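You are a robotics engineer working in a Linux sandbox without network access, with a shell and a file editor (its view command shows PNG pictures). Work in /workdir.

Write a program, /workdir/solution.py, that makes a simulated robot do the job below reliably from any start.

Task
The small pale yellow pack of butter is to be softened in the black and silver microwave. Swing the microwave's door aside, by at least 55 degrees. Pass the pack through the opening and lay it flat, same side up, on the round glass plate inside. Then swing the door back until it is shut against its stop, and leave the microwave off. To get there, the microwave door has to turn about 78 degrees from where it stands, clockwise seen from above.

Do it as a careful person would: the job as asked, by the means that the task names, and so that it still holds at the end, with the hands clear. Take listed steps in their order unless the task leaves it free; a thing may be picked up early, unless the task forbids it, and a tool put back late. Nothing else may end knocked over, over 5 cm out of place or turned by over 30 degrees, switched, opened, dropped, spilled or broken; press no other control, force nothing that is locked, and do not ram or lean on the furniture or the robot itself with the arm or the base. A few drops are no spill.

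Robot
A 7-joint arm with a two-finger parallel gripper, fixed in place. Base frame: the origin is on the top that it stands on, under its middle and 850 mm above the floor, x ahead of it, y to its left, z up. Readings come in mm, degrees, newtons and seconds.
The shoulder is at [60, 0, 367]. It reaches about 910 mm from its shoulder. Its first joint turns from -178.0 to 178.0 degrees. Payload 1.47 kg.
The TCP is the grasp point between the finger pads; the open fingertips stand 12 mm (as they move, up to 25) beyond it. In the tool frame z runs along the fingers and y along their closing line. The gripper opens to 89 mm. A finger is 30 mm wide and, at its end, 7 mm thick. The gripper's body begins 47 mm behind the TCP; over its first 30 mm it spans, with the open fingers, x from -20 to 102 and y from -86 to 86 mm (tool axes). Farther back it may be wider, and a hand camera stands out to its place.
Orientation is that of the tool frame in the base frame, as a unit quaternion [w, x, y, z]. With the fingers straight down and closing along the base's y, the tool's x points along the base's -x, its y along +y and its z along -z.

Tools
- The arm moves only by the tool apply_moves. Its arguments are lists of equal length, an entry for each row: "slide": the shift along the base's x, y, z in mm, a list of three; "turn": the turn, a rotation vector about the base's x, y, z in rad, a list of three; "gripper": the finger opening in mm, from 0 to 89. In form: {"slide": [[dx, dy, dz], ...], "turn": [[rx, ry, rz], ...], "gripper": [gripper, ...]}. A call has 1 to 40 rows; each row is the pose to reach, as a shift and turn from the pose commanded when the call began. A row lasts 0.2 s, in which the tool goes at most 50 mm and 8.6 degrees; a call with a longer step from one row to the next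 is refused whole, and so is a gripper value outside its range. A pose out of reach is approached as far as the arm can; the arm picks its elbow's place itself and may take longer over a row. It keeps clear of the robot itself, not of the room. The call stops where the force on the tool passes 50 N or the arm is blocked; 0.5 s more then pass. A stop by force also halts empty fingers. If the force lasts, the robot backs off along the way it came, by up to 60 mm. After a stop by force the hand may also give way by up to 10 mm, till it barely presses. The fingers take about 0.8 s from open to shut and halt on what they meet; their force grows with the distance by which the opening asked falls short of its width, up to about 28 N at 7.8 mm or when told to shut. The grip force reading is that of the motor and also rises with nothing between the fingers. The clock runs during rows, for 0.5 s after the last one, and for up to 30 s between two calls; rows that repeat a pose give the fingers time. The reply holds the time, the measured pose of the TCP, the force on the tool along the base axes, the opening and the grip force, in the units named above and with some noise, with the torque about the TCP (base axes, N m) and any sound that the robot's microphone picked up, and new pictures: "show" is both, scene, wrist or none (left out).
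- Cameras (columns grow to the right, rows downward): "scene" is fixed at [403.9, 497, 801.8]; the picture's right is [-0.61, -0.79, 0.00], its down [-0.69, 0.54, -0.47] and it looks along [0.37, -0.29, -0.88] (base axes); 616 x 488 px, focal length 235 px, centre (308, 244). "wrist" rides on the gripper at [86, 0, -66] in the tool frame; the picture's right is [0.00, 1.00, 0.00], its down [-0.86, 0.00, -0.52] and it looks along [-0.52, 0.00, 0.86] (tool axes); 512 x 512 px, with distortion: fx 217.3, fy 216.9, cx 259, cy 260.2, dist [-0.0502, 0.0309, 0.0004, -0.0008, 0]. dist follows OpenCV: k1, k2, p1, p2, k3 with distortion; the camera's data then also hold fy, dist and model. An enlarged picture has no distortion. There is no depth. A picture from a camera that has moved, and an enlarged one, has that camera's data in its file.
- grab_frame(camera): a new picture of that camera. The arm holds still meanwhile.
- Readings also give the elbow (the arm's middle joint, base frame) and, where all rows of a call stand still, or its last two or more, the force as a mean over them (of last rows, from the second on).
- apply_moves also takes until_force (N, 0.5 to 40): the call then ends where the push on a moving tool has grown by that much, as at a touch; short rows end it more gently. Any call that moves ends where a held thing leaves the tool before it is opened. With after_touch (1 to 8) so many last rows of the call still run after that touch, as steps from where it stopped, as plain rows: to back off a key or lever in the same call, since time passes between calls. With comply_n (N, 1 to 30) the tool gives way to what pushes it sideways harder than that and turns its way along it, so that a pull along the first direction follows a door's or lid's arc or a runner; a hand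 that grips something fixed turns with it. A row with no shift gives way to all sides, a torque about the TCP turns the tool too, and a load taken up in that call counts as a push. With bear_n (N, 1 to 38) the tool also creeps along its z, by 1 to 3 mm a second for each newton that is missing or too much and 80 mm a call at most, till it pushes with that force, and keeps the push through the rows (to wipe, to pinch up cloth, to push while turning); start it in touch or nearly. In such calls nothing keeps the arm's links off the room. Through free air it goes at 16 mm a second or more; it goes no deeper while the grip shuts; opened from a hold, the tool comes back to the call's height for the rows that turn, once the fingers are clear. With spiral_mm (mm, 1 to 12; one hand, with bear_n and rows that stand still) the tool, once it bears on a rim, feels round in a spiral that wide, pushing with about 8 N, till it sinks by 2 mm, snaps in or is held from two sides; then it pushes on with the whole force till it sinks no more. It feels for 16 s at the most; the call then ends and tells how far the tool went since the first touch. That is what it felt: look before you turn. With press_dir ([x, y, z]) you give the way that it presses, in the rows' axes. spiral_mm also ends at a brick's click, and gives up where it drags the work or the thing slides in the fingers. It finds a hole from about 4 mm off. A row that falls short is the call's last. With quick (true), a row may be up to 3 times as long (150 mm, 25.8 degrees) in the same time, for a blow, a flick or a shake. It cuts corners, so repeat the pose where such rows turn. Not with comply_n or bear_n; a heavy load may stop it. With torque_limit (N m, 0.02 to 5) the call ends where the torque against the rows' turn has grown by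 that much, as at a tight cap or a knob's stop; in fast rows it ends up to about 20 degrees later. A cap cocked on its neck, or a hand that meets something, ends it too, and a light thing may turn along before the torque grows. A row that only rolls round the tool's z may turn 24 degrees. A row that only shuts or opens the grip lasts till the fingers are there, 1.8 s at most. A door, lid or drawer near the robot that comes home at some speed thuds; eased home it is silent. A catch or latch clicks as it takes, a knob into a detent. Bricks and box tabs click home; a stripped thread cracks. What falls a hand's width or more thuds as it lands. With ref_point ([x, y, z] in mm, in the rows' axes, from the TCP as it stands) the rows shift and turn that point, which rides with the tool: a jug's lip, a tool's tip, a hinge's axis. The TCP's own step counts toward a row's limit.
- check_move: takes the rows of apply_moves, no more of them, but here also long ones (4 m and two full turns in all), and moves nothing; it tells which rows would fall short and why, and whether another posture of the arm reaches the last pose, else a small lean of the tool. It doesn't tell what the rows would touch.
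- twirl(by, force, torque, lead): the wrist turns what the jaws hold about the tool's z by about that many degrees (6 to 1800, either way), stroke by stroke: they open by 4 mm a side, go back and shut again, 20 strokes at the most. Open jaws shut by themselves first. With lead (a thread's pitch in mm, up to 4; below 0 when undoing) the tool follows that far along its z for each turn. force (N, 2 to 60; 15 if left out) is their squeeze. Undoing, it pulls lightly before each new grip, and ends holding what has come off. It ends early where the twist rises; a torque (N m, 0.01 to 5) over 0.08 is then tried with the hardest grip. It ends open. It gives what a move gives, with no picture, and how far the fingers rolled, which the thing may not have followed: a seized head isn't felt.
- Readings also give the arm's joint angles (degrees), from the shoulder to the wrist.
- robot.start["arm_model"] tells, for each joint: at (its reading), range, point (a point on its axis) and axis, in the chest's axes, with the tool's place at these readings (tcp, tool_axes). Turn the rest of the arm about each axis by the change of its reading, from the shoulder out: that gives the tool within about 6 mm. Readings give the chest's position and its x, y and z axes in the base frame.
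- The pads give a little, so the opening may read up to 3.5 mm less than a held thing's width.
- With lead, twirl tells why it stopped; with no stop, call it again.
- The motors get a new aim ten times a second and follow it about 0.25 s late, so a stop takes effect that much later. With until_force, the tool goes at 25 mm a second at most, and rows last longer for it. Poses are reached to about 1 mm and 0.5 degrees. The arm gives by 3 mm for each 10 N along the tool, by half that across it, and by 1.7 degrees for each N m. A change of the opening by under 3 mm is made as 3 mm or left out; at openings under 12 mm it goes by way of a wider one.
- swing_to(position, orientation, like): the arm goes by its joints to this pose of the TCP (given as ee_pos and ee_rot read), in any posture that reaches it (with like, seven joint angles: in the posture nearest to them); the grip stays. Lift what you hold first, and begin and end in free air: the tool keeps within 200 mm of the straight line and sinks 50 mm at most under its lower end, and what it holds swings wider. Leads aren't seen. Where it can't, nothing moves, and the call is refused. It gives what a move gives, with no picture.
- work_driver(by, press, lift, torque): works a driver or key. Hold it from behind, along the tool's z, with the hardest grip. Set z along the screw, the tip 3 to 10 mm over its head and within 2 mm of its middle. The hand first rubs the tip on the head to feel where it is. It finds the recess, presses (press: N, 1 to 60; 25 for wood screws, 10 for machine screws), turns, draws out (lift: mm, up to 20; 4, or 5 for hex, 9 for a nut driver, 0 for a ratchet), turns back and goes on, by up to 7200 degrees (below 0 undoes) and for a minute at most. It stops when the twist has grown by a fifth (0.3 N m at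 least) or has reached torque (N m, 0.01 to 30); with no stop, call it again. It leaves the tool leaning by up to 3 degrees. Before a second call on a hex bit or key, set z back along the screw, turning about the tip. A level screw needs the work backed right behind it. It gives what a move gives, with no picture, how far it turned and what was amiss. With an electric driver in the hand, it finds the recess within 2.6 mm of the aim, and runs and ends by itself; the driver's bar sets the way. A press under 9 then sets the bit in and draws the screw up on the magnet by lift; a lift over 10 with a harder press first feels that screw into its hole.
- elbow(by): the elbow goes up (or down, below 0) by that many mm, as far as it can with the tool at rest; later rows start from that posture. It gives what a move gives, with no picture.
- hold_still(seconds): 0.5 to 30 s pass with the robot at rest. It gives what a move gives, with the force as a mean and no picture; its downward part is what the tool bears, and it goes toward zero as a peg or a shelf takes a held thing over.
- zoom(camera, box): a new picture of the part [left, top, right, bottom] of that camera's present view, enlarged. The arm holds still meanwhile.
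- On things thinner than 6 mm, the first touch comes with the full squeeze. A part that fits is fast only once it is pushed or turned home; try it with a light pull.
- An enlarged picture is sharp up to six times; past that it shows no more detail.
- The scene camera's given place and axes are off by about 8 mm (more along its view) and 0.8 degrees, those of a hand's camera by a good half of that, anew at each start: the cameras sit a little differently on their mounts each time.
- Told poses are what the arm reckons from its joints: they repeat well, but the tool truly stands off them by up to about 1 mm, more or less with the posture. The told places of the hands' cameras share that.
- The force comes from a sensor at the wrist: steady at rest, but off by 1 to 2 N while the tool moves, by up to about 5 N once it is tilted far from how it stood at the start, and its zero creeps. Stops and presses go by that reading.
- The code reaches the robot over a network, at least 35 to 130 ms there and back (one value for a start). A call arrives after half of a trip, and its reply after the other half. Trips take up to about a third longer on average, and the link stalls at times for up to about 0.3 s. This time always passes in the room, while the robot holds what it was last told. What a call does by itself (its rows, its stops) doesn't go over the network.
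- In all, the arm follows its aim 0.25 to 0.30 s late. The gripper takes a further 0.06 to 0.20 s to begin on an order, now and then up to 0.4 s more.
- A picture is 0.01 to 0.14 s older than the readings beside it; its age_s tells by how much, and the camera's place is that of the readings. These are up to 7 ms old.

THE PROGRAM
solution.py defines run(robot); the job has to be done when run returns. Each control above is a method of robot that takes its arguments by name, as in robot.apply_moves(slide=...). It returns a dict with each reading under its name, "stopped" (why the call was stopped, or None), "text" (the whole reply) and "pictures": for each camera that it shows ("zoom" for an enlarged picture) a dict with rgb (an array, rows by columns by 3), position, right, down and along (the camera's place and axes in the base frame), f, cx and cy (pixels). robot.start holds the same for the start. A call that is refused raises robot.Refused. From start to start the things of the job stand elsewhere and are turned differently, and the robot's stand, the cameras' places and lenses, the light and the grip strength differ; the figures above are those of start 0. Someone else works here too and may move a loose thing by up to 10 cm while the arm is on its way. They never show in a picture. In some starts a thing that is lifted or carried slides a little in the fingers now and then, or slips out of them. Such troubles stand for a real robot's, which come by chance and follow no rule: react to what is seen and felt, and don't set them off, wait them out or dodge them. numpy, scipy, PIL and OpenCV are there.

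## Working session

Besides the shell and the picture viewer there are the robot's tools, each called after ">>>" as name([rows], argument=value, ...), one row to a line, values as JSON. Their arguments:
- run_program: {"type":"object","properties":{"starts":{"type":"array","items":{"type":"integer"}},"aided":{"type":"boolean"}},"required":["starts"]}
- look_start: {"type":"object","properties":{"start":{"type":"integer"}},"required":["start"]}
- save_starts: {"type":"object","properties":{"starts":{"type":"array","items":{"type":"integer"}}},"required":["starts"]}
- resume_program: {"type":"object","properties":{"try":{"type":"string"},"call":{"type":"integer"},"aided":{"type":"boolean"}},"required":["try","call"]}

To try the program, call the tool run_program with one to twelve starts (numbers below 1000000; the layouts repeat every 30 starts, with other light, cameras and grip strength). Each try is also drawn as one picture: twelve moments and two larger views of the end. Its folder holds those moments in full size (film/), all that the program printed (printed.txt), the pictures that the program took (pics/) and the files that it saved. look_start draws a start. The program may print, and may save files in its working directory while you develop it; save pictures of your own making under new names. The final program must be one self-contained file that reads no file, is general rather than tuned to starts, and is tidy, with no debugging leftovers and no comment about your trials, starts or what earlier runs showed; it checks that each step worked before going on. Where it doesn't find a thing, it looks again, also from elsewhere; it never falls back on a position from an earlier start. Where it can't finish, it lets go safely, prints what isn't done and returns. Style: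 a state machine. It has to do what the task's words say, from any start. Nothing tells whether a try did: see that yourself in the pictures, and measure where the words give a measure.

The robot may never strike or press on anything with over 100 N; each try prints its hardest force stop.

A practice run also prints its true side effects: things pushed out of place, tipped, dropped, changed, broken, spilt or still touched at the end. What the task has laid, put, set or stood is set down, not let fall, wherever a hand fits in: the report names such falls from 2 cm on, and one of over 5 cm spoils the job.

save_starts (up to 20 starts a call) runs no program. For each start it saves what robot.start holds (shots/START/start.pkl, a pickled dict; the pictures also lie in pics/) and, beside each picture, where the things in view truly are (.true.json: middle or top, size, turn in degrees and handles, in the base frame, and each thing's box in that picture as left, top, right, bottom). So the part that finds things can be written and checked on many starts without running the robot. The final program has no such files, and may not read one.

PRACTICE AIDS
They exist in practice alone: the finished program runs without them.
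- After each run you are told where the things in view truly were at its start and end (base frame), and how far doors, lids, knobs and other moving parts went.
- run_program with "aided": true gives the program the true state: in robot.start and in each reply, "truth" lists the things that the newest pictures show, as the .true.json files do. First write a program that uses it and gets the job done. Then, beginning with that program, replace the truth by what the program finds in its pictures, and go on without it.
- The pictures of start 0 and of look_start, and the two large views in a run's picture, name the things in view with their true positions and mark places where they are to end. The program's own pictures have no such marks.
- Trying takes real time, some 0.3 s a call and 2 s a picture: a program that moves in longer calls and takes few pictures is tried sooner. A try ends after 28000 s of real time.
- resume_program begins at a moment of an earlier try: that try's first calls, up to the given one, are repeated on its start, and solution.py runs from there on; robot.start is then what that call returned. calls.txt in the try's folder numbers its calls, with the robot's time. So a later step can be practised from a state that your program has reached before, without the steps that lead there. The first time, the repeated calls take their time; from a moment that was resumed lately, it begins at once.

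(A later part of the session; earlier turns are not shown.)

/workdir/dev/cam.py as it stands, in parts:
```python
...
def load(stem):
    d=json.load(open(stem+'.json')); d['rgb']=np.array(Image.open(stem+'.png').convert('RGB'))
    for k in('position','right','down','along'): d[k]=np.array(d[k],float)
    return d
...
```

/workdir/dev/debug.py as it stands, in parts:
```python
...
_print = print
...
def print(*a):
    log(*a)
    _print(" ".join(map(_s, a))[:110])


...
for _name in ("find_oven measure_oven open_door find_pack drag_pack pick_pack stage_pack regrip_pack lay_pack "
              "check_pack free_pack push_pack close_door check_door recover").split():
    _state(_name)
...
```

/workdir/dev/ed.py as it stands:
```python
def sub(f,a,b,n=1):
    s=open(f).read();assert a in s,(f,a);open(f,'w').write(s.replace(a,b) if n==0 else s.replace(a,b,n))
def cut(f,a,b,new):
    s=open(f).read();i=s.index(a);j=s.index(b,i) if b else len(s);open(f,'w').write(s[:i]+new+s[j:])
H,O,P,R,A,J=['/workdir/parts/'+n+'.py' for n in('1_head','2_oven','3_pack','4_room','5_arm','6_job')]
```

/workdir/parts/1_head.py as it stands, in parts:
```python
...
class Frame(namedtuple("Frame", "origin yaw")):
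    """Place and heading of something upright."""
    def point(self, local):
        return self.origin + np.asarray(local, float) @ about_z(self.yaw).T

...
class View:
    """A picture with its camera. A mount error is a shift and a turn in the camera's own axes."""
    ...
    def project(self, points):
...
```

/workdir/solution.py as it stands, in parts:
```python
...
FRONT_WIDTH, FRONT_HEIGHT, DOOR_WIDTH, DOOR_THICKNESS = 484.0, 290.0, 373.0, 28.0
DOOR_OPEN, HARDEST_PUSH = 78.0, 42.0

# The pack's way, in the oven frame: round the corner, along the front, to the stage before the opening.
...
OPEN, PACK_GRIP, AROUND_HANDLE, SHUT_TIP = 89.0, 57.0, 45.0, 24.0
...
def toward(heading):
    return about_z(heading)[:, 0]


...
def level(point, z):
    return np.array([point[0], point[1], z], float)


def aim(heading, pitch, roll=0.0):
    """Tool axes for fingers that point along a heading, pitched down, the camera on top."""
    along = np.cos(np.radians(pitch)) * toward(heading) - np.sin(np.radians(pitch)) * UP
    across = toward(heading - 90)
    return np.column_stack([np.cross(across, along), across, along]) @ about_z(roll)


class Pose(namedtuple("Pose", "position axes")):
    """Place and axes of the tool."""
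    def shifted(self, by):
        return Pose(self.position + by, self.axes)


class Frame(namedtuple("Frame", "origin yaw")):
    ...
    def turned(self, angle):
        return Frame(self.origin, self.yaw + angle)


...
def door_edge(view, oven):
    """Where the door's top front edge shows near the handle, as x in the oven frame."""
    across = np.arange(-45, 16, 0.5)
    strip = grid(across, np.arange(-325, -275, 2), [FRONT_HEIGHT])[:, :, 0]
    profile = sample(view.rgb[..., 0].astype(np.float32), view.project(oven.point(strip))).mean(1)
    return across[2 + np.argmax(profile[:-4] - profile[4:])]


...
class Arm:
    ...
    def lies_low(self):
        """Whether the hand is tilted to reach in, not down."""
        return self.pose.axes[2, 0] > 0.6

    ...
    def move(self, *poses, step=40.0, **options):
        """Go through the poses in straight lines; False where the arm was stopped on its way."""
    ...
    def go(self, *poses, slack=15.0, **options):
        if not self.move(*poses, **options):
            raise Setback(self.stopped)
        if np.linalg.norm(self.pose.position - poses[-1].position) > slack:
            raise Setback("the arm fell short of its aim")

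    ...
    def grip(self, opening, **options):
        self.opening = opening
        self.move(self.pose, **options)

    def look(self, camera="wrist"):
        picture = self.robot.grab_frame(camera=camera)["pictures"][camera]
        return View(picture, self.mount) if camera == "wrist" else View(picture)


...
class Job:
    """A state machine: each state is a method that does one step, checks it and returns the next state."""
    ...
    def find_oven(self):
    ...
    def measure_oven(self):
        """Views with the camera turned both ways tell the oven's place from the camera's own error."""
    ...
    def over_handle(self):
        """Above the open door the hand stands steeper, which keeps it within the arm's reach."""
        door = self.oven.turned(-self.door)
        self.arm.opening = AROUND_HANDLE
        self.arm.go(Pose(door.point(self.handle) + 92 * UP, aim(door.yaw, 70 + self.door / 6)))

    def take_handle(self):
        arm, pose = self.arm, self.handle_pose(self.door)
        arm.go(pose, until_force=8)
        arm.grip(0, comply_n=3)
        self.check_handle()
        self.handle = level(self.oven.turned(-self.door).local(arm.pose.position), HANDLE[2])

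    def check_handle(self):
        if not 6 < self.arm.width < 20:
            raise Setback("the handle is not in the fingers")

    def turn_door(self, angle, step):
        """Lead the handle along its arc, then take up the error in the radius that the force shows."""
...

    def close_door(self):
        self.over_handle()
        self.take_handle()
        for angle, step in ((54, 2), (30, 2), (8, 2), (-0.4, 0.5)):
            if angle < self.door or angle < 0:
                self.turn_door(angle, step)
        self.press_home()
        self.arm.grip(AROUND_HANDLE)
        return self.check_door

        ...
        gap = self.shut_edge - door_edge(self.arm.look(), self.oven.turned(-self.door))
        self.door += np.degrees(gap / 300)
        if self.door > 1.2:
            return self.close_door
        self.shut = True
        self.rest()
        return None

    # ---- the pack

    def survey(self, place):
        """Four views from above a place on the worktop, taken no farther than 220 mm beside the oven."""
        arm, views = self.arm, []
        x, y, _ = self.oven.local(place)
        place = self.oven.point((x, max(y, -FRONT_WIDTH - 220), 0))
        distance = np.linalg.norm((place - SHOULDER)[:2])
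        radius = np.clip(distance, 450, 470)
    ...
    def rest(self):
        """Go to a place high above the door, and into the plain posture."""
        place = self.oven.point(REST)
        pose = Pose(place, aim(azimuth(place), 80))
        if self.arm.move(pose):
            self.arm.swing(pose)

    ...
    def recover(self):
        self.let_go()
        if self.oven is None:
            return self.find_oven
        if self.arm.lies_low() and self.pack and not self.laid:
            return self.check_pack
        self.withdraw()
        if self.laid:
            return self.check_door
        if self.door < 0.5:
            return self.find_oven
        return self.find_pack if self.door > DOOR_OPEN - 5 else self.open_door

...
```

View /workdir/view/m.png

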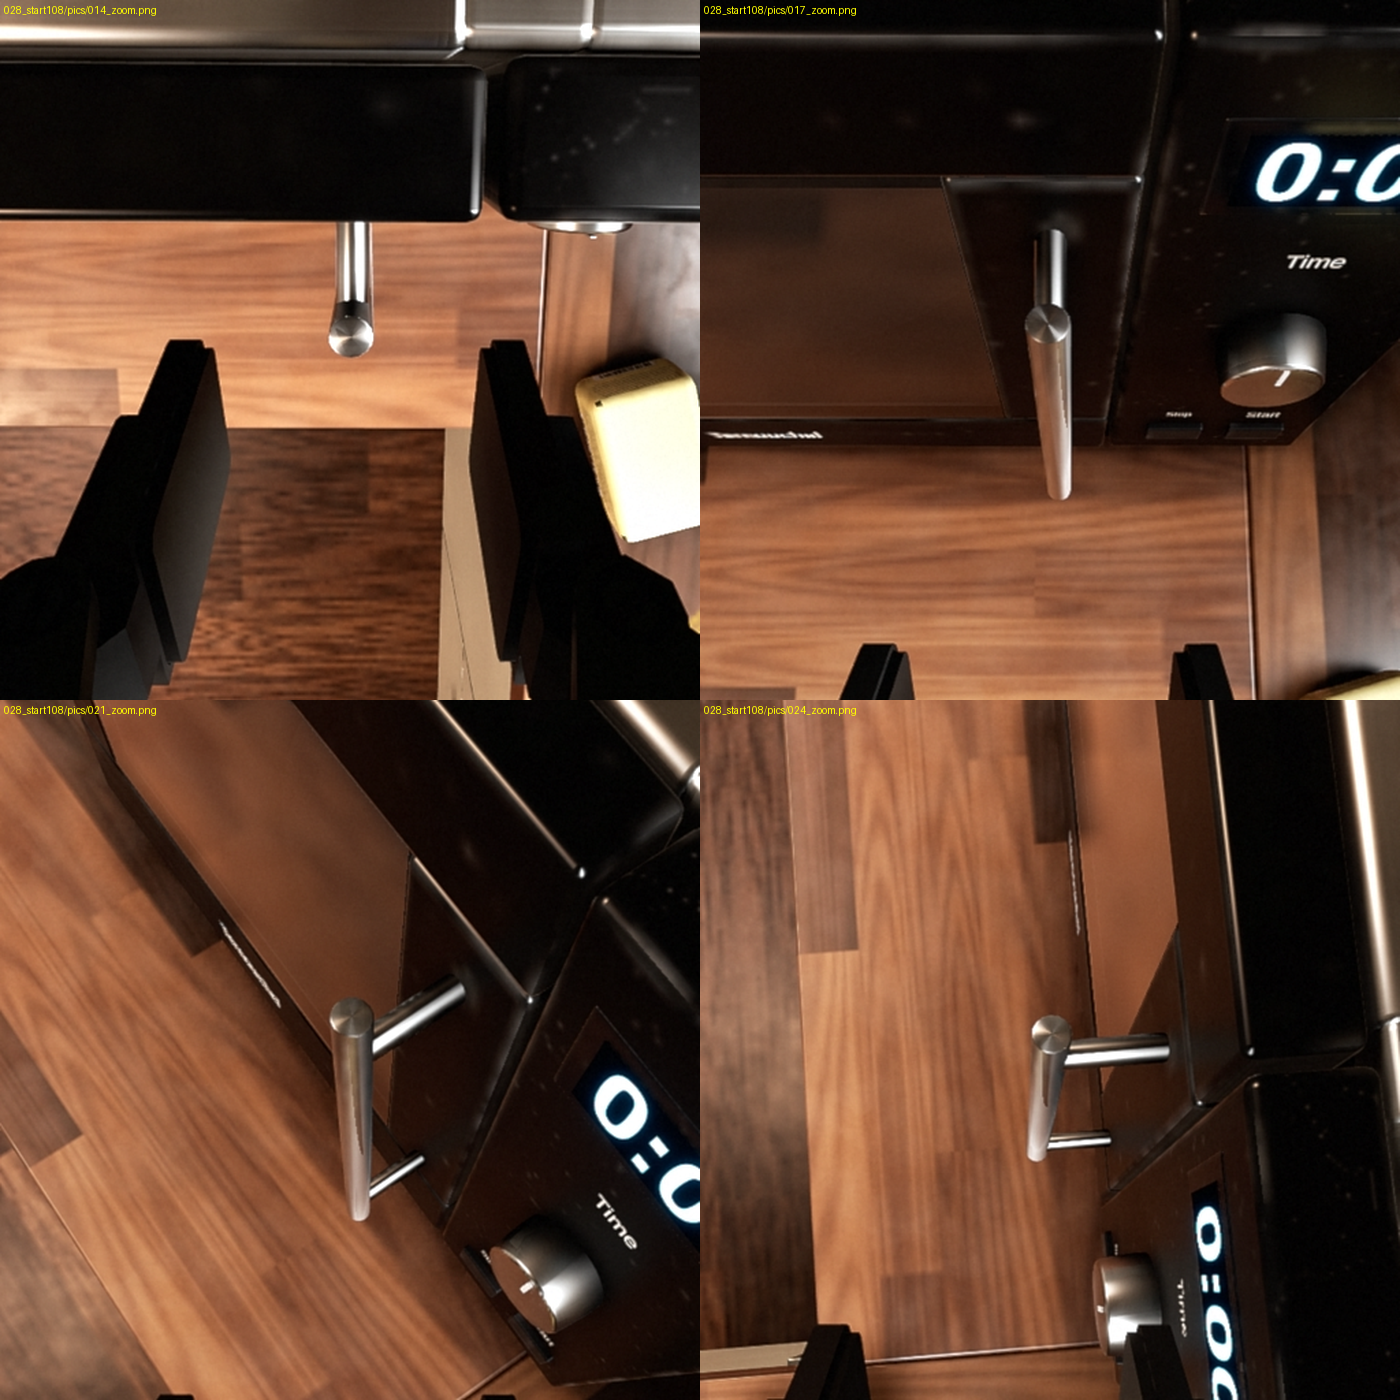

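```bash
cd /workdir && cat parts/*.py > /tmp/sol.py && python3 - <<'E'
import pickle,sys
exec(open('/tmp/sol.py').read())
pics,oven,mount=pickle.load(open('runs/028_start108/handle.pkl','rb'))
oven=Frame(*oven)
Z=[View(z) for _,z in pics]
print(Z[0].rgb.shape, oven)
k=Z[0].rgb.shape[0]/700
def tri(obs):
    def res(p): return np.concatenate([Z[i].project(oven.point(p))-np.array(px)*k for i,px in obs])
    r=least_squares(res,[-38,-347,230]); return r.x.round(1), np.abs(r.fun).max().round(1)
print('bar top',tri([(0,(351,337)),(1,(348,323)),(2,(352,318)),(3,(351,333))]))
print('post at door',tri([(1,(351,240)),(2,(460,289)),(3,(468,346))]))
print('lower post',tri([(2,(422,458)),(3,(410,440))]))
print('dial face',tri([(1,(572,378)),(2,(525,588)),(3,(402,610))]))
E
```

```text
(512, 512, 3) Frame(origin=array([653.27187074, 593.60614527,   0.        ]), yaw=np.float64(0.15864201049867552))
bar top (array([ -41.4, -343.1,  235.1]), np.float64(9.2))
post at door (array([  -1. , -343.6,  212.1]), np.float64(6.1))
lower post (array([  -7.6, -351.4,   88. ]), np.float64(2.2))
dial face (array([ -22.6, -431.1,  149.3]), np.float64(8.6))
```

```bash
cd /workdir && python3 - <<'E'
import pickle,sys
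exec(open('/tmp/sol.py').read())
pics,oven,mount=pickle.load(open('runs/028_start108/handle.pkl','rb'))
oven=Frame(*oven)
Z=[View(z,mount) for _,z in pics]
print(mount,[np.round(np.array(z['along'])-p['along'],3) for p,z in pics])
k=Z[0].rgb.shape[0]/700
def tri(obs):
    def res(p): return np.concatenate([Z[i].project(oven.point(p))-np.array(px)*k for i,px in obs])
    r=least_squares(res,[-38,-347,230]); return r.x.round(1), np.abs(r.fun).max().round(1)
print('bar top',tri([(0,(351,337)),(1,(348,323)),(2,(352,318)),(3,(351,333))]))
print('post at door',tri([(1,(351,240)),(2,(460,289)),(3,(468,346))]))
print('lower post',tri([(2,(422,458)),(3,(410,440))]))
print('dial face',tri([(1,(572,378)),(2,(525,588)),(3,(402,610))]))
E
```

```text
[ 3.74443775 -0.84959129 -1.08363822  0.41273433  0.48164131 -0.15237856] [array([ 0.001,  0.   , -0.   ]), array([ 0., -0.,  0.]), array([-0.,  0.,  0.]), array([ 0.003, -0.001,  0.   ])]
bar top (array([ -38.1, -346.7,  240.5]), np.float64(1.2))
post at door (array([   1.7, -346.3,  218. ]), np.float64(1.9))
lower post (array([   1.3, -348.8,   81.4]), np.float64(0.2))
dial face (array([ -19.9, -431.9,  159.9]), np.float64(2.0))
```

```bash
cd /workdir && python3 - <<'E'
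exec(open('dev/ed.py').read())
cut(J,'    def close_door(self):','    # ---- the pack','''    def sight_door(self):
        """See from above the handle how far the door stands open."""
        self.over_handle()
        gap = self.shut_edge - door_edge(self.arm.look(), self.oven.turned(-self.door))
        self.door += np.degrees(gap / 300)

    def check_catch(self):
        self.door = 0.0
        self.sight_door()
        return self.open_door if self.door > 2 else self.hook_door

    def hook_door(self):
        """Where the catch holds harder than the pads, pull from the side, with one finger behind the handle."""
        arm, axes = self.arm, aim(self.oven.yaw + 50, 30)
        back, bar = -axes[:, 2], level(self.handle, HOOK_HEIGHT)
        shut, ajar = (Pose(self.oven.turned(-angle).point(bar) + 6 * back, axes) for angle in (0, 6))
        above = Pose(level(shut.position + 70 * back, 320), aim(self.oven.yaw + 25, 60))
        arm.opening = 28
        arm.go(above)
        try:
            arm.go(shut.shifted(60 * back))
            arm.go(shut, until_force=8)
            arm.grip(0, comply_n=3)
            self.check_handle()
            arm.go(ajar, step=6)
        finally:
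            arm.grip(28)
            arm.go(arm.pose.shifted(50 * back), above)
        return self.check_catch

    def close_door(self):
        self.over_handle()
        self.take_handle()
        for angle, step in ((54, 2), (30, 2), (8, 2), (-0.4, 0.5)):
            if angle < self.door or angle < 0:
                self.turn_door(angle, step)
        self.press_home()
        self.arm.grip(AROUND_HANDLE)
        self.door = 0.0
        return self.check_door

    def press_home(self):
        """Push on in small steps till the catch clicks, then take the push off again."""
        arm, inward = self.arm, toward(self.oven.yaw)
        for _ in range(16):
            if "click" in arm.heard or -arm.force @ inward > HARDEST_PUSH:
                break
            arm.move(arm.pose.shifted(2.5 * inward))
        for _ in range(16):
            if -arm.force @ inward < 6:
                break
            arm.move(arm.pose.shifted(-2.5 * inward))

    def check_door(self):
        self.sight_door()
        if self.door > 1.2:
            return self.close_door
        self.shut = True
        self.rest()
        return None

''')
sub(J,'''            return self.find_oven
        return self.find_pack if self.door''','''            return self.find_oven
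        if self.door < 9:
            return self.check_catch
        return self.find_pack if self.door''')
sub(H,'DOOR_OPEN, HARDEST_PUSH = 78.0, 42.0\n','DOOR_OPEN, HARDEST_PUSH, HOOK_HEIGHT = 78.0, 42.0, 190.0\n')
sub('dev/debug.py','close_door check_door recover','close_door check_door check_catch hook_door recover')
E
cat > dev/weak.py <<'E'


_grip = Arm.grip


def _weak(self, opening, **options):
    """Harness: the lightest squeeze on the handle from above."""
    _grip(self, opening, **options)
    if opening == 0 and not self.lies_low():
        _grip(self, 16)
        _grip(self, 12.0)


Arm.grip = _weak
E
cat parts/*.py dev/debug.py dev/weak.py > solution.py
```

```text
(no output)
```

>>> run_program(starts=[118,115])

```text
start 118: the program ran to its end; ended at 246 s after 139 calls; force stops 2, the hardest at 66 N; side effects: none; picture: runs/029_start118/film.png
truly, at the start (base frame, mm): microwave door middle [760.0, -185.0, 151.0], turned to 0.0 degrees (shut 0.0, open 100.0); butter pack middle [326.0, -357.0, 20.0], turned -148.0 degrees
truly, at the end (base frame, mm): microwave door middle [760.0, -185.0, 151.0], turned to 0.0 degrees (shut 0.0, open 100.0); butter pack middle [683.0, -120.0, 20.0], turned 153.0 degrees; microwave time dial middle [569.0, -340.0, 157.0], turned to -0.0 degrees (shut 0.0, open 330.0); microwave stop button middle [591.0, -331.0, 49.0], slid to -0.0 (shut 0.0, open 2.0); microwave start button middle [559.0, -362.0, 49.0], slid to -0.0 (shut 0.0, open 2.0)
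truly, parts that move: microwave door turns from 0 (shut) to 100 (open) degrees: 0 at the start, 0 to 0 on the way, 0 at the end; microwave time dial turns from 0 (shut) to 330 (open) degrees: -0 at the start, -0 to -0 on the way, -0 at the end; microwave stop button slides from 0 (shut) to 2 (open) mm: -0 at the start, -0 to -0 on the way, -0 at the end; microwave start button slides from 0 (shut) to 2 (open) mm: -0 at the start, -0 to -0 on the way, -0 at the end; microwave turntable turns from 0 (shut) to 90 (open) degrees: 0 at the start, 0 to 0 on the way, 0 at the end; rice cooker heat dial turns from 210 (shut) to 0 (open) degrees: 210 at the start, 210 to 210 on the way, 210 at the end; sandwich press plate turns from 0 (shut) to 100 (open) degrees: -0 at the start, -0 to -0 on the way, -0 at the end; sandwich press switch turns from -7 (shut) to 7 (open) degrees: -7 at the start, -7 to -7 on the way, -7 at the end
stage_pack: stopped in row 19: the force on the tool passed its limit at 66 N (the readings are from after the
stage_pack: the arm fell short of its aim
lay_pack: stopped in row 2: the force on the tool changed by as much as was asked; the commanded pose now lies
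find pick stage recover find drag find pick stage recover find regrip lay recover check [ -63.9 -126.5   -0. ]

start 115: the program ran to its end; ended at 317 s after 188 calls; force stops 2, the hardest at 64 N; side effects: none; picture: runs/029_start115/film.png
truly, at the start (base frame, mm): microwave door middle [668.0, 406.0, 151.0], turned to 0.0 degrees (shut 0.0, open 100.0); butter pack middle [526.0, 76.0, 20.0], turned -128.0 degrees; microwave time dial middle [643.0, 162.0, 157.0], turned to -0.0 degrees (shut 0.0, open 330.0); microwave stop button middle [652.0, 184.0, 49.0], slid to -0.0 (shut 0.0, open 2.0); microwave start button middle [652.0, 140.0, 49.0], slid to -0.0 (shut 0.0, open 2.0)
truly, at the end (base frame, mm): microwave door middle [668.0, 406.0, 151.0], turned to 0.0 degrees (shut 0.0, open 100.0); butter pack middle [575.0, 402.0, 20.0], turned -158.0 degrees; microwave time dial middle [643.0, 162.0, 157.0], turned to -0.0 degrees (shut 0.0, open 330.0); microwave stop button middle [652.0, 184.0, 49.0], slid to -0.0 (shut 0.0, open 2.0); microwave start button middle [652.0, 140.0, 49.0], slid to -0.0 (shut 0.0, open 2.0)
truly, parts that move: microwave door turns from 0 (shut) to 100 (open) degrees: 0 at the start, 0 to 0 on the way, 0 at the end; microwave time dial turns from 0 (shut) to 330 (open) degrees: -0 at the start, -0 to -0 on the way, -0 at the end; microwave stop button slides from 0 (shut) to 2 (open) mm: -0 at the start, -0 to -0 on the way, -0 at the end; microwave start button slides from 0 (shut) to 2 (open) mm: -0 at the start, -0 to -0 on the way, -0 at the end; microwave turntable turns from 0 (shut) to 90 (open) degrees: 0 at the start, 0 to 0 on the way, 0 at the end; odds unit top drawer slides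 from 0 (shut) to 410 (open) mm: 0 at the start, 0 to 0 on the way, 0 at the end; rice cooker heat dial turns from 210 (shut) to 0 (open) degrees: 210 at the start, 210 to 210 on the way, 210 at the end; sandwich press plate turns from 0 (shut) to 100 (open) degrees: -0 at the start, -0 to -0 on the way, -0 at the end
stage_pack: stopped in row 21: the force on the tool passed its limit at 64 N (the readings are from after the
stage_pack: the arm fell short of its aim
lay_pack: stopped in row 2: the force on the tool changed by as much as was asked; the commanded pose now lies
lay_pack: stopped in row 5: the held thing left the tool; the commanded pose is now the measured one
lay_pack: stopped in row 2: the force on the tool changed by as much as was asked; the commanded pose now lies
close_door: stopped in row 16: the force on the tool passed its limit at 53 N (the readings are from after the
find drag find pick stage recover find drag find pick stage recover find regrip lay recover check regrip lay recover check regrip lay recover check close_door recover check_door [ 21.  -49.3   0. ]
```

```bash
cd /workdir && grep -A24 "== open_door" runs/029_start118/log.txt | head -30 | cut -c1-220; echo; grep -A16 "== open_door" runs/029_start115/log.txt | head -20 | cut -c1-220; echo; tail -25 runs/029_start118/log.txt | cut -c1-260; tail -8 runs/029_start118/printed.txt | cut -c1-300
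```

```text
== open_door
    12.5 [ 609.3 -261.6  320.4] F [-0.1 -0.3  0.4] g 44.40 0.00 [-30  15   7 106 -13  42  30]  
edge 1.50
    17.0 [ 607.5 -260.9  227.7] F [ 0.  -0.4  0.1] g 44.40 0.10 [-28  22   4 112 -18  28  34]  
    18.5 [ 608.1 -260.3  227.9] F [-2.   1.9  0.3] g 12.00 27.60 [-28  22   4 112 -18  29  35]  
    20.1 [ 607.5 -261.1  227.7] F [-0.1 -0.3 -0.2] g 15.60 0.10 [-28  22   4 112 -18  29  35]  
    21.5 [ 608.2 -260.4  227.6] F [ 1.7  1.3 -0.2] g 12.00 1.60 [-28  22   4 112 -18  28  35]  
    24.0 [ 580.  -221.   228.1] F [ 0.  -0.5 -0.1] g 11.70 0.00 [-22  16   1 120 -22  29  50]  
door 7.96 [ -38.9 -347.4  228. ]
    27.0 [534.7 -95.2 227.7] F [ 0.3 -0.3 -0.1] g 11.70 0.10 [ -7   7   2 129 -30  41  92]  
door 30.00 [ -38.9 -347.6  228. ]
    30.1 [543.4  50.9 227.8] F [ 0.4 -0.1 -0.4] g 11.70 0.10 [  6  16   8 114 -24  61 126]  
door 54.16 [ -38.9 -347.5  228. ]
    33.1 [610.3 178.3 229. ] F [ 0.7  0.2 -0.3] g 11.70 0.10 [ 18  41   7  74 -16  83 151]  
door 77.93 [ -38.8 -346.6  228. ]
    34.4 [610.1 178.3 228.5] F [ 0.5  0.2 -0.2] g 44.70 0.10 [ 18  41   7  74 -16  83 151]  
    35.6 [609.8 177.9 319.3] F [ 0.3 -0.3  0. ] g 44.70 0.00 [ 10  27  12  82 -10  78 147]  
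    39.3 [514.6 -91.1 380.9] F [-0.2  0.1 -0.1] g 44.70 0.10 [-10 -10  -1 122   0  58   0]  
    40.2 [514.6 -91.3 379.8] F [ 0.  -0.2  0. ] g 44.70 0.10 [-10 -10  -1 122   0  58   0]  
== find_pack
found 1 z0 0.95 (318 -362 32)
    42.3 [514.6 -91.2 379.9] F [ 0.1 -0.1 -0.1] g 88.80 0.10 [-10 -10  -1 122   0  58   0]  
    44.7 [ 345.5 -318.9  267.3] F [0.1 0.  0.1] g 88.80 0.00 [-48 -11   0 143   0  36   0]  
    47.2 [ 301.1 -258.7  267.3] F [ 0.3 -0.2  0. ] g 88.80 0.00 [-14 -32 -34 156 -26  42  20]  
    48.6 [ 232.7 -307.7  267.6] F [ 0.4 -0.2 -0.1] g 88.80 0.10 [-28 -32 -34 155 -26  42  20]  

== open_door
    12.9 [614.7 247.2 320.3] F [-0.3  0.  -0.1] g 45.20 0.10 [ 12  15  16 105 -19  44  39]  
edge 2.00
    17.2 [613.9 246.5 226.9] F [-0.2 -0.3 -0.1] g 45.20 0.10 [ 12  23  15 111 -27  31  47]  
    18.6 [614.3 246.  227.3] F [-0.5 -2.   0.1] g 12.00 27.80 [ 12  23  15 111 -27  32  46]  
    19.5 [614.4 247.1 228. ] F [-0.1 -0.1 -0.1] g 15.60 0.10 [ 12  23  15 111 -27  32  47]  
    20.8 [614.7 246.2 227.9] F [-0.4 -2.7  0.3] g 12.00 1.40 [ 12  23  15 111 -27  32  47]  
    23.2 [566.6 255.7 227.9] F [ 0.2 -0.1  0. ] g 11.60 0.00 [ 17  17  13 119 -30  32  61]  
door 8.04 [ -38.  -347.3  228. ]
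    25.9 [446.3 313.1 228.2] F [-0.2  0.1 -0.1] g 11.60 0.10 [ 30  10  16 124 -31  46  98]  
door 30.03 [ -38.  -347.3  228. ]
    29.1 [349.9 421.6 227.5] F [0.1 0.1 0. ] g 11.60 0.00 [ 45  22  20 106 -28  66 132]  
door 54.00 [ -38.  -347.5  228. ]
    32.0 [306.2 560.7 228.6] F [-0.3 -0.1  0.2] g 11.60 0.10 [ 62  52  16  56 -22  92 155]  
door 78.08 [ -38.  -347.4  228. ]
    33.2 [306.  560.5 228.2] F [-0.1  0.1 -0.3] g 44.90 0.10 [ 62  52  16  56 -22  92 155]  
    34.4 [306.  559.9 319.6] F [ 0.1 -0.1 -0.3] g 44.90 0.00 [ 55  36  20  69 -15  83 153]  

    224.7 [ 610.9 -263.3  228.7] F [0.2 0.8 0.2] g 12.00 1.00 [-26  22   2 111 -16  28  32]  
    225.6 [ 613.2 -265.6  228.4] F [ 0.2  1.  -0.1] g 12.30 1.20 [-26  23   2 111 -15  29  32]  
    226.6 [ 615.  -267.4  228.6] F [0.5 0.6 0.1] g 12.00 1.00 [-26  23   2 110 -15  29  32]  
    227.4 [ 616.5 -269.3  228.5] F [0.6 1.  0.2] g 12.00 0.90 [-26  23   2 110 -15  29  32]  
    228.3 [ 618.  -270.8  228.4] F [ 0.6  1.1 -0.1] g 12.30 1.00 [-26  24   2 109 -15  29  32]  
    229.2 [ 620.1 -272.6  228.7] F [0.1 1.3 0.2] g 12.30 0.50 [-26  24   2 108 -15  29  32]  
    230.0 [ 620.2 -272.6  228.7] F [-4.3  4.   1.9] g 12.00 0.30 [-26  24   2 108 -15  30  32]  
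    230.9 [ 620.3 -272.8  228.8] F [-11.5   8.8   5.2] g 12.00 0.20 [-26  24   2 108 -15  30  32]  
    231.7 [ 620.4 -272.8  228.9] F [-16.   12.3   7.3] g 12.00 0.70 [-26  25   2 107 -15  31  32]  
    232.6 [ 620.5 -272.9  229. ] F [-20.9  15.5   9.1] g 12.00 1.30 [-27  25   2 107 -14  31  31]  
    233.4 [ 620.6 -272.9  229.1] F [-29.4  20.7  13.4] g 12.00 0.40 [-27  25   2 107 -14  32  31]  
    234.3 [ 620.7 -273.1  229.1] F [-34.   24.   15.7] g 12.30 1.10 [-27  25   2 106 -14  32  31]  
    235.3 [ 620.5 -273.5  229.5] F [-0.8  0.8  1.3] g 12.00 0.50 [-28  25   4 106 -15  33  32]  stopped in row 1: the force on the tool passed its limit at 50 N (the readings are from after the stop); the commanded pose is now the measured one
    236.2 [ 620.7 -273.3  228.9] F [-7.   4.5  3.3] g 12.00 0.70 [-28  25   4 106 -15  34  32]  
    237.0 [ 620.8 -273.4  229. ] F [-12.3   7.9   5.5] g 12.00 0.90 [-29  25   4 105 -15  34  32]  
    237.9 [ 620.9 -273.4  229.1] F [-17.   11.2   7.3] g 12.00 0.50 [-29  26   4 105 -15  34  31]  
    238.7 [ 620.9 -273.3  229. ] F [-12.4   8.    5.4] g 12.00 0.20 [-28  25   4 105 -15  34  32]  
    239.6 [ 620.8 -273.3  228.9] F [-7.5  4.8  3.5] g 12.00 0.70 [-28  25   4 106 -15  34  32]  
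    240.4 [ 620.5 -273.4  228.8] F [-0.5  0.1  0. ] g 12.00 0.00 [-28  25   4 106 -16  33  32]  
    241.7 [ 620.5 -273.4  228.7] F [-0.1 -0.8  0. ] g 44.70 0.10 [-28  25   4 106 -16  33  32]  
== check_door
    243.1 [ 609.  -259.8  320.3] F [ 0.1 -0.7  0. ] g 44.70 0.10 [-28  14   5 107 -13  41  30]  
edge 1.00
    245.1 [514.2 -91.2 379.2] F [ 0.6 -0.2  0.2] g 44.70 0.10 [-23 -10  11 122   2  58  -2]  
    246.2 [514.7 -91.6 380.5] F [ 0.  -0.7  0. ] g 44.70 0.00 [-14 -10   2 122   0  58   0]  
stage_pack: stopped in row 19: the force on the tool passed its limit at 66 N (the readings are from after the
stage_pack: the arm fell short of its aim
lay_pack: stopped in row 2: the force on the tool changed by as much as was asked; the commanded pose now lies
find pick stage recover find drag find pick stage recover find regrip lay recover check [ -63.9 -126.5   -0. ]
```

```bash
cd /workdir && python3 - <<'E'
exec(open('dev/ed.py').read())
sub(J,'''            if "click" in arm.heard or -arm.force @ inward > HARDEST_PUSH:
''','''            if "click" in arm.heard or arm.stopped or np.linalg.norm(arm.force) > HARDEST_PUSH:
''')
sub(J,'if not 6 < self.arm.width < 20:','if not 8.5 < self.arm.width < 17:')
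E
cat > dev/weak.py <<'E'


_grip = Arm.grip


def _weak(self, opening, **options):
    """Harness: a light squeeze on the handle from above."""
    _grip(self, 7.5 if opening == 0 and not self.lies_low() else opening, **options)


Arm.grip = _weak
E
cat parts/*.py dev/debug.py dev/weak.py > solution.py; grep -h -o " g 1[0-9]\.[0-9]* 2[0-9]\." runs/02[1-5]*/log.txt | awk '{print $2}' | sort | uniq -c
```

```text
     10 11.80
    125 11.90
    247 12.00
     80 12.10
     20 12.20
```

>>> run_program(starts=[118,115])

```text
start 118: the program ran to its end; ended at 176 s after 94 calls; force stops 0; side effects: none; picture: runs/030_start118/film.png
truly, at the start (base frame, mm): microwave door middle [760.0, -185.0, 151.0], turned to 0.0 degrees (shut 0.0, open 100.0); butter pack middle [326.0, -357.0, 20.0], turned -148.0 degrees
truly, at the end (base frame, mm): microwave door middle [760.0, -185.0, 151.0], turned to 0.0 degrees (shut 0.0, open 100.0); microwave time dial middle [569.0, -340.0, 157.0], turned to -0.0 degrees (shut 0.0, open 330.0); microwave stop button middle [591.0, -331.0, 49.0], slid to -0.0 (shut 0.0, open 2.0); microwave start button middle [559.0, -362.0, 49.0], slid to -0.0 (shut 0.0, open 2.0)
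truly, parts that move: microwave door turns from 0 (shut) to 100 (open) degrees: 0 at the start, 0 to 78 on the way, 0 at the end; microwave time dial turns from 0 (shut) to 330 (open) degrees: -0 at the start, -0 to -0 on the way, -0 at the end; microwave stop button slides from 0 (shut) to 2 (open) mm: -0 at the start, -0 to -0 on the way, -0 at the end; microwave start button slides from 0 (shut) to 2 (open) mm: -0 at the start, -0 to -0 on the way, -0 at the end; microwave turntable turns from 0 (shut) to 90 (open) degrees: 0 at the start, -0.2 to 0 on the way, -0.2 at the end; sandwich press plate turns from 0 (shut) to 100 (open) degrees: -0 at the start, -0 to -0 on the way, -0 at the end; rice cooker heat dial turns from 210 (shut) to 0 (open) degrees: 210 at the start, 210 to 210 on the way, 210 at the end; sandwich press switch turns from -7 (shut) to 7 (open) degrees: -7 at the start, -7 to -7 on the way, -7 at the end
open_door: stopped in row 8: the held thing left the tool; the commanded pose is now the measured one
recover check_catch hook_door check_catch open_door find pick stage regrip lay check [-13.    3.2   0. ]

start 115: the program ran to its end; ended at 217 s after 114 calls; force stops 0; side effects: none; picture: runs/030_start115/film.png
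truly, at the start (base frame, mm): microwave door middle [668.0, 406.0, 151.0], turned to 0.0 degrees (shut 0.0, open 100.0); butter pack middle [526.0, 76.0, 20.0], turned -128.0 degrees; microwave time dial middle [643.0, 162.0, 157.0], turned to -0.0 degrees (shut 0.0, open 330.0); microwave stop button middle [652.0, 184.0, 49.0], slid to -0.0 (shut 0.0, open 2.0); microwave start button middle [652.0, 140.0, 49.0], slid to -0.0 (shut 0.0, open 2.0)
truly, at the end (base frame, mm): microwave door middle [668.0, 406.0, 151.0], turned to 0.0 degrees (shut 0.0, open 100.0); butter pack middle [831.0, 399.0, 72.0], turned -159.0 degrees; microwave time dial middle [643.0, 162.0, 157.0], turned to -0.0 degrees (shut 0.0, open 330.0); microwave stop button middle [652.0, 184.0, 49.0], slid to -0.0 (shut 0.0, open 2.0); microwave start button middle [652.0, 140.0, 49.0], slid to -0.0 (shut 0.0, open 2.0)
truly, parts that move: microwave door turns from 0 (shut) to 100 (open) degrees: 0 at the start, 0 to 76 on the way, 0 at the end; microwave time dial turns from 0 (shut) to 330 (open) degrees: -0 at the start, -0 to -0 on the way, -0 at the end; microwave stop button slides from 0 (shut) to 2 (open) mm: -0 at the start, -0 to -0 on the way, -0 at the end; microwave start button slides from 0 (shut) to 2 (open) mm: -0 at the start, -0 to -0 on the way, -0 at the end; microwave turntable turns from 0 (shut) to 90 (open) degrees: 0 at the start, -0.2 to 0 on the way, -0.2 at the end; odds unit top drawer slides from 0 (shut) to 410 (open) mm: 0 at the start, 0 to 0 on the way, 0 at the end; rice cooker heat dial turns from 210 (shut) to 0 (open) degrees: 210 at the start, 210 to 210 on the way, 210 at the end; sandwich press plate turns from 0 (shut) to 100 (open) degrees: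 -0 at the start, -0 to -0 on the way, -0 at the end
stage_pack: stopped in row 21: the held thing left the tool; the commanded pose is now the measured one
lay_pack: stopped in row 8: the held thing left the tool; the commanded pose is now the measured one
find pick stage recover find drag find pick stage regrip lay recover check regrip lay check [-18.   -1.1   0. ]
```

```bash
cd /workdir && sed -n '/== open_door/,/== find_pack/p' runs/030_start118/log.txt | head -48 | cut -c1-200; echo; sed -n '/== close_door/,$p' runs/030_start118/log.txt | cut -c1-170 | tail -24; echo;  sed -n '/== open_door/,/== find_pack/p' runs/030_start115/log.txt | head -12 | cut -c1-200; sed -n '/== close_door/,$p' runs/030_start115/log.txt | cut -c1-170 | tail -22
```

```text
== open_door
    14.1 [ 608.9 -262.3  319.8] F [ 0.  -0.2  0.1] g 44.40 0.00 [-30  15   7 106 -13  41  29]  
edge 1.50
    18.6 [ 607.6 -260.9  228.3] F [ 0.  -0.3 -0.1] g 44.40 0.00 [-28  22   4 112 -18  28  35]  
    20.4 [ 608.  -260.2  227.9] F [ 0.9  2.  -0.1] g 12.00 16.80 [-28  22   4 112 -18  28  35]  
    22.4 [ 582.1 -226.4  227.5] F [ 0.3 -0.3 -0.2] g 8.10 0.00 [-23  16   1 120 -22  28  48]  stopped in row 8: the held thing left the tool; the commanded pose is now the measured one
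open_door: stopped in row 8: the held thing left the tool; the commanded pose is now the measured one
== recover
    23.7 [ 582.1 -225.9  227.4] F [ 0.  -0.3 -0.1] g 44.70 0.10 [-23  16   1 120 -22  28  48]  
    25.3 [ 573.6 -217.5  319.9] F [ 0.2 -0.2 -0.4] g 44.70 0.10 [-22   6   2 117 -16  41  42]  
    27.2 [514.3 -92.5 380. ] F [ 0.  -0.2 -0.1] g 44.70 0.20 [-17 -10   5 122   1  58  -1]  
    28.2 [514.2 -92.5 380.1] F [ 0.2 -0.1  0.1] g 44.70 0.00 [-11 -10   0 122   0  58   0]  
== check_catch
    30.1 [ 608.1 -260.2  319.4] F [-0.4  0.3 -0.2] g 44.70 0.10 [-17  14  -7 107  -8  40  26]  
edge 1.50
== hook_door
    31.6 [ 542.4 -266.   320.9] F [-0.2 -0.6  0. ] g 27.90 0.00 [-25   0  -4 130  14  21 -21]  
    33.7 [ 551.1 -265.6  222.4] F [-1.1 -1.1  0.2] g 27.90 0.10 [ -35   15   -3  130  112   40 -142]  
    36.7 [ 602.8 -259.9  193.3] F [-0.8 -0.9  0.4] g 27.90 0.10 [ -32   25   -2  121  118   38 -144]  
    38.1 [ 602.7 -262.3  193.3] F [ 0.8 -4.1  0.3] g 11.70 27.50 [ -32   25   -2  121  117   38 -144]  
    40.2 [ 580.7 -230.9  193.4] F [-3.2 -3.2  2. ] g 11.70 27.60 [ -30   20   -1  128  123   38 -149]  
    41.2 [ 581.3 -229.2  192.4] F [-0.8 -1.   0.2] g 28.50 0.10 [ -31   20   -1  128  122   39 -149]  
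    43.6 [ 543.  -265.8  320.9] F [-0.3 -0.4  0.1] g 28.50 0.10 [-25   0  -4 130  13  21 -21]  
== check_catch
    45.0 [ 607.4 -261.4  319. ] F [ 0.  -0.1 -0.1] g 45.30 0.10 [-18  14  -6 107  -9  41  27]  
edge -31.00
== open_door
    46.1 [ 586.3 -228.4  320.2] F [ 0.  -0.2 -0.1] g 45.30 0.00 [-15   9  -6 113 -12  42  38]  
    50.5 [ 586.1 -229.4  228.4] F [ 0.1 -0.3 -0.1] g 45.30 0.10 [-14  17  -8 119 -16  28  43]  
    52.5 [ 586.5 -229.4  228.1] F [ 2.2  1.  -0.1] g 12.00 16.90 [-14  17  -8 119 -16  28  43]  
    53.5 [ 580.4 -219.9  228. ] F [ 2.5  1.1 -0.1] g 12.00 17.40 [-12  16  -9 121 -18  27  47]  
door 8.07 [ -38.8 -345.6  228. ]
    56.4 [536.6 -96.6 228.1] F [ 5.6  0.3 -0.3] g 12.00 16.90 [  3   7  -8 129 -28  40  90]  
door 29.76 [ -38.7 -344.5  228. ]
    59.7 [544.4  47.4 228.4] F [ 5.6 -1.8 -0.3] g 12.00 17.10 [ 15  16  -2 114 -21  60 124]  
door 53.74 [ -38.7 -343.9  228. ]
    62.9 [611.5 177.8 227.9] F [ 3.5 -2.8  0.2] g 12.00 17.10 [ 23  41  -1  74 -11  82 148]  
door 78.16 [ -38.8 -343.8  228. ]
    64.8 [611.6 177.8 227.9] F [ 0.5  0.  -0.2] g 44.70 0.10 [ 23  41  -1  74 -11  82 148]  
    66.1 [610.5 179.1 319.2] F [0.4 0.1 0.2] g 44.70 0.00 [ 19  26   0  82  -4  77 143]  
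    69.7 [514.1 -92.1 380.8] F [-0.2 -0.3 -0.1] g 44.70 0.10 [  2 -11 -12 122  -3  58   3]  
    70.8 [514.3 -92.  379.9] F [-0.1 -0.3  0.3] g 44.70 0.00 [-11 -10   0 122   0  58   1]  
== find_pack

    148.3 [611.9 177.7 228. ] F [0.2 0.2 0.1] g 44.40 0.10 [ 15  41  10  74 -17  83 152]  
    150.3 [611.7 177.7 228.5] F [0.2 0.3 0.1] g 12.00 16.90 [ 15  41  10  74 -17  83 152]  
    153.5 [544.9  48.8 228.3] F [-0.4  0.7  4. ] g 12.00 17.40 [  5  16   9 114 -24  60 126]  
door 53.96 [ -38.8 -344.4  228. ]
    156.6 [536.4 -95.  228.4] F [-1.8  0.2  4.7] g 12.00 17.50 [ -7   7   2 128 -30  41  92]  
door 29.99 [ -38.9 -345.1  228. ]
    159.4 [ 580.6 -220.3  228. ] F [-1.4 -0.4  3.5] g 12.00 17.00 [-21  16   0 120 -22  28  50]  
door 7.96 [ -39. -346.  228.]
    163.5 [ 605.5 -255.6  226.6] F [-15.4  10.6   9. ] g 12.00 17.20 [-28  22   4 112 -16  30  32]  
door 0.84 [ -38.9 -345.7  228. ]
    164.4 [ 606.9 -256.9  225.9] F [-15.4  11.3   7.7] g 12.00 17.00 [-28  22   4 112 -15  30  32]  
    165.2 [ 610.  -259.8  225.1] F [-9.8  7.9  4.4] g 11.70 16.20 [-27  22   3 111 -16  29  33]  
    166.2 [ 611.9 -262.1  224.7] F [-10.6   9.    4.2] g 11.10 16.10 [-27  23   3 110 -16  30  34]  
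    167.1 [ 613.  -263.2  224.4] F [-12.6  10.    5.4] g 11.10 15.60 [-27  23   3 110 -16  30  34]  
    167.9 [ 613.5 -263.7  224.5] F [-16.9  12.1   7.3] g 11.10 15.30 [-27  23   3 110 -16  30  33]  
    168.8 [ 614.3 -264.6  224.5] F [-21.   14.6   8.5] g 11.10 15.70 [-27  24   3 110 -16  30  33]  
    169.6 [ 620.4 -272.5  224.6] F [-6.8  3.2  3.1] g 11.10 15.40 [-30  25   6 108 -17  30  33] click 
    170.5 [ 620.4 -272.5  224.6] F [-1.2 -1.3  0.2] g 11.10 15.30 [-30  25   6 108 -17  30  33]  
    171.8 [ 621.6 -271.6  227.2] F [-0.5  0.9  0.6] g 45.30 0.20 [-30  25   6 108 -17  30  33]  
== check_door
    173.0 [ 608.4 -259.6  319.9] F [-0.4 -0.4  0. ] g 45.30 0.10 [-30  14   7 107 -14  41  30]  
edge 1.00
    175.1 [514.  -91.7 379.9] F [ 0.  -0.4  0. ] g 45.30 0.00 [-25 -11  13 122   3  58  -2]  
    176.3 [514.5 -92.3 380.7] F [ 0.  -0.4  0.3] g 45.30 0.10 [-12 -10   1 122   0  58   0]  

== open_door
    13.6 [614.1 247.5 320.5] F [ 0.  -0.2 -0.2] g 45.20 0.00 [ 11  15  17 105 -20  44  39]  
edge 0.50
    17.9 [615.4 246.3 228.2] F [ 0.1 -0.1  0.2] g 45.20 0.00 [ 13  23  13 110 -26  32  46]  
    19.5 [614.9 246.1 227.9] F [-1.5 -2.3  0.2] g 12.00 17.40 [ 13  23  13 111 -27  31  46]  
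    21.9 [568.6 253.5 231.1] F [-0.7 -5.6  2.5] g 12.00 16.80 [ 18  17  11 118 -29  33  60]  
door 7.67 [ -38.4 -349.6  228. ]
    24.8 [444.1 312.3 231. ] F [-5.7 -8.4  9.5] g 12.00 16.80 [ 32  10  14 124 -32  46  98]  
door 30.27 [ -38.4 -350.7  228. ]
    27.8 [345.8 425.1 230.4] F [-5.6 -3.4 13.2] g 12.00 17.10 [ 47  22  18 106 -27  65 132]  
door 54.83 [ -38.3 -350.8  228. ]
    30.8 [305.  560.3 229.9] F [-2.4 -0.6 12.9] g 12.00 17.40 [ 62  50  15  58 -20  90 155]  
== close_door
    189.9 [305.4 560.1 320.5] F [0.  0.2 0.3] g 45.20 0.10 [ 62  35   9  69  -9  82 150]  
    194.1 [305.  560.2 228.3] F [0.  0.1 0.6] g 45.20 0.10 [ 67  51   6  57 -14  90 152]  
    196.2 [305.1 560.5 228.2] F [2.4 0.5 0.2] g 12.00 16.90 [ 67  51   6  57 -14  90 152]  
    199.2 [348.8 420.9 228.1] F [3.6 2.6 0.8] g 12.00 16.80 [ 57  21   7 107 -23  64 130]  
door 53.97 [ -38.4 -349.1  228. ]
    202.2 [445.1 312.  228.1] F [0.3 1.9 0.6] g 12.00 17.10 [ 44  10   2 124 -28  45  96]  
door 30.10 [ -38.4 -349.1  228. ]
    205.1 [566.7 253.4 227.9] F [-0.2  1.   0.2] g 12.00 17.30 [ 29  16   0 119 -24  30  56]  
door 7.96 [ -38.4 -349.5  228. ]
    209.1 [607.4 246.2 227. ] F [-21.6  -2.7   7.1] g 12.00 16.80 [ 23  22   3 112 -18  31  40] click 
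door 1.21 [ -38.4 -349.1  228. ]
    209.9 [607.4 246.1 227. ] F [-17.8  -1.5   5.7] g 12.00 16.20 [ 23  21   3 112 -19  31  40]  
    210.6 [607.3 246.1 226.9] F [-10.6   0.    3.2] g 12.00 16.10 [ 23  21   3 112 -19  30  41]  
    211.4 [607.2 246.  226.8] F [-4.4  2.3  0.9] g 12.00 16.30 [ 24  21   2 113 -19  30  41]  
    213.2 [607.2 246.1 226.8] F [-0.2 -0.3 -0.1] g 44.90 0.00 [ 24  21   2 113 -19  30  41]  
== check_door
    214.3 [616.4 243.3 320.7] F [-0.2  0.3  0. ] g 44.90 0.20 [ 22  15   4 106 -15  42  36]  
edge 1.00
    216.4 [429.4 301.9 380.6] F [-0.4  0.   0. ] g 44.90 0.00 [ 26  -8  13 120   2  58  -2]  
    217.4 [429.5 301.7 379.7] F [0.  0.1 0.2] g 44.90 0.00 [ 36  -8   3 120   0  58   0]  
```

```bash
cd /workdir && cat > dev/hook.py <<'E'


def run(robot):
    job = Job(robot)
    job.find_oven(); job.measure_oven(); job.over_handle()
    job.shut_edge = door_edge(job.arm.look(), job.oven)
    job.take_handle(); job.arm.grip(AROUND_HANDLE)
    state, names, most = job.check_catch, [], 0
    while state and len(names) < 14:
        names.append(state.__name__)
        if state.__name__ == "find_pack":
            job.laid = True
            state = job.close_door
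        try:
            state = state()
        except (Setback, robot.Refused) as s:
            print(s)
            state = job.recover
    _print(*names)
E
cat parts/*.py dev/debug.py dev/hook.py > solution.py; python3 - <<'E'
import json,glob,numpy as np
for s in range(30):
    t=json.load(open(f'/workdir/shots/{s}/pics/000_scene.true.json'))['things']
    d=[x for x in t if x['name']=='microwave door']
    if d:
        p=np.array(d[0]['pivot'][:2]);h=np.array(d[0]['handles'][0][:2])
        yaw=np.degrees(np.arctan2(*(h-p)[::-1]))-np.degrees(np.arctan2(-347,-38))
        a=np.radians(yaw);R=np.array([[np.cos(a),-np.sin(a)],[np.sin(a),np.cos(a)]])
        print(s,((np.array([60,0])-p)@R).round(),round((yaw+180)%360-180),end=' | ')
E
```

```text
0 [-594. -593.] 0 | 1 [-594. -593.] 0 | 2 [-594. -593.] 0 | 3 [-612. -550.] -45 | 4 [-654. -533.] -90 | 5 [-594. -593.] 0 | 6 [-594. -593.] 0 | 7 [-654. -533.] -90 | 8 [-661. -551.] -45 | 9 [-644. -593.] 0 | 10 [-644. -593.] 0 | 11 [-594. -593.] 0 | 12 [-594. -593.] 0 | 13 [-594. -593.] 0 | 14 [-594. -593.] 0 | 15 [-612. -551.] -45 | 16 [-594. -593.] 0 | 17 [-594. -593.] 0 | 18 [-594. -593.] 0 | 19 [-594. -593.] 0 | 20 [-594. -593.] 0 | 21 [-661. -551.] -45 | 22 [-594. -593.] 0 | 23 [-594. -593.] 0 | 24 [-612. -551.] -45 | 25 [-594. -593.] 0 | 26 [-661. -551.] -45 | 27 [-594. -593.] 0 | 28 [-612. -551.] -45 | 29 [-594. -593.] 0 | 
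```

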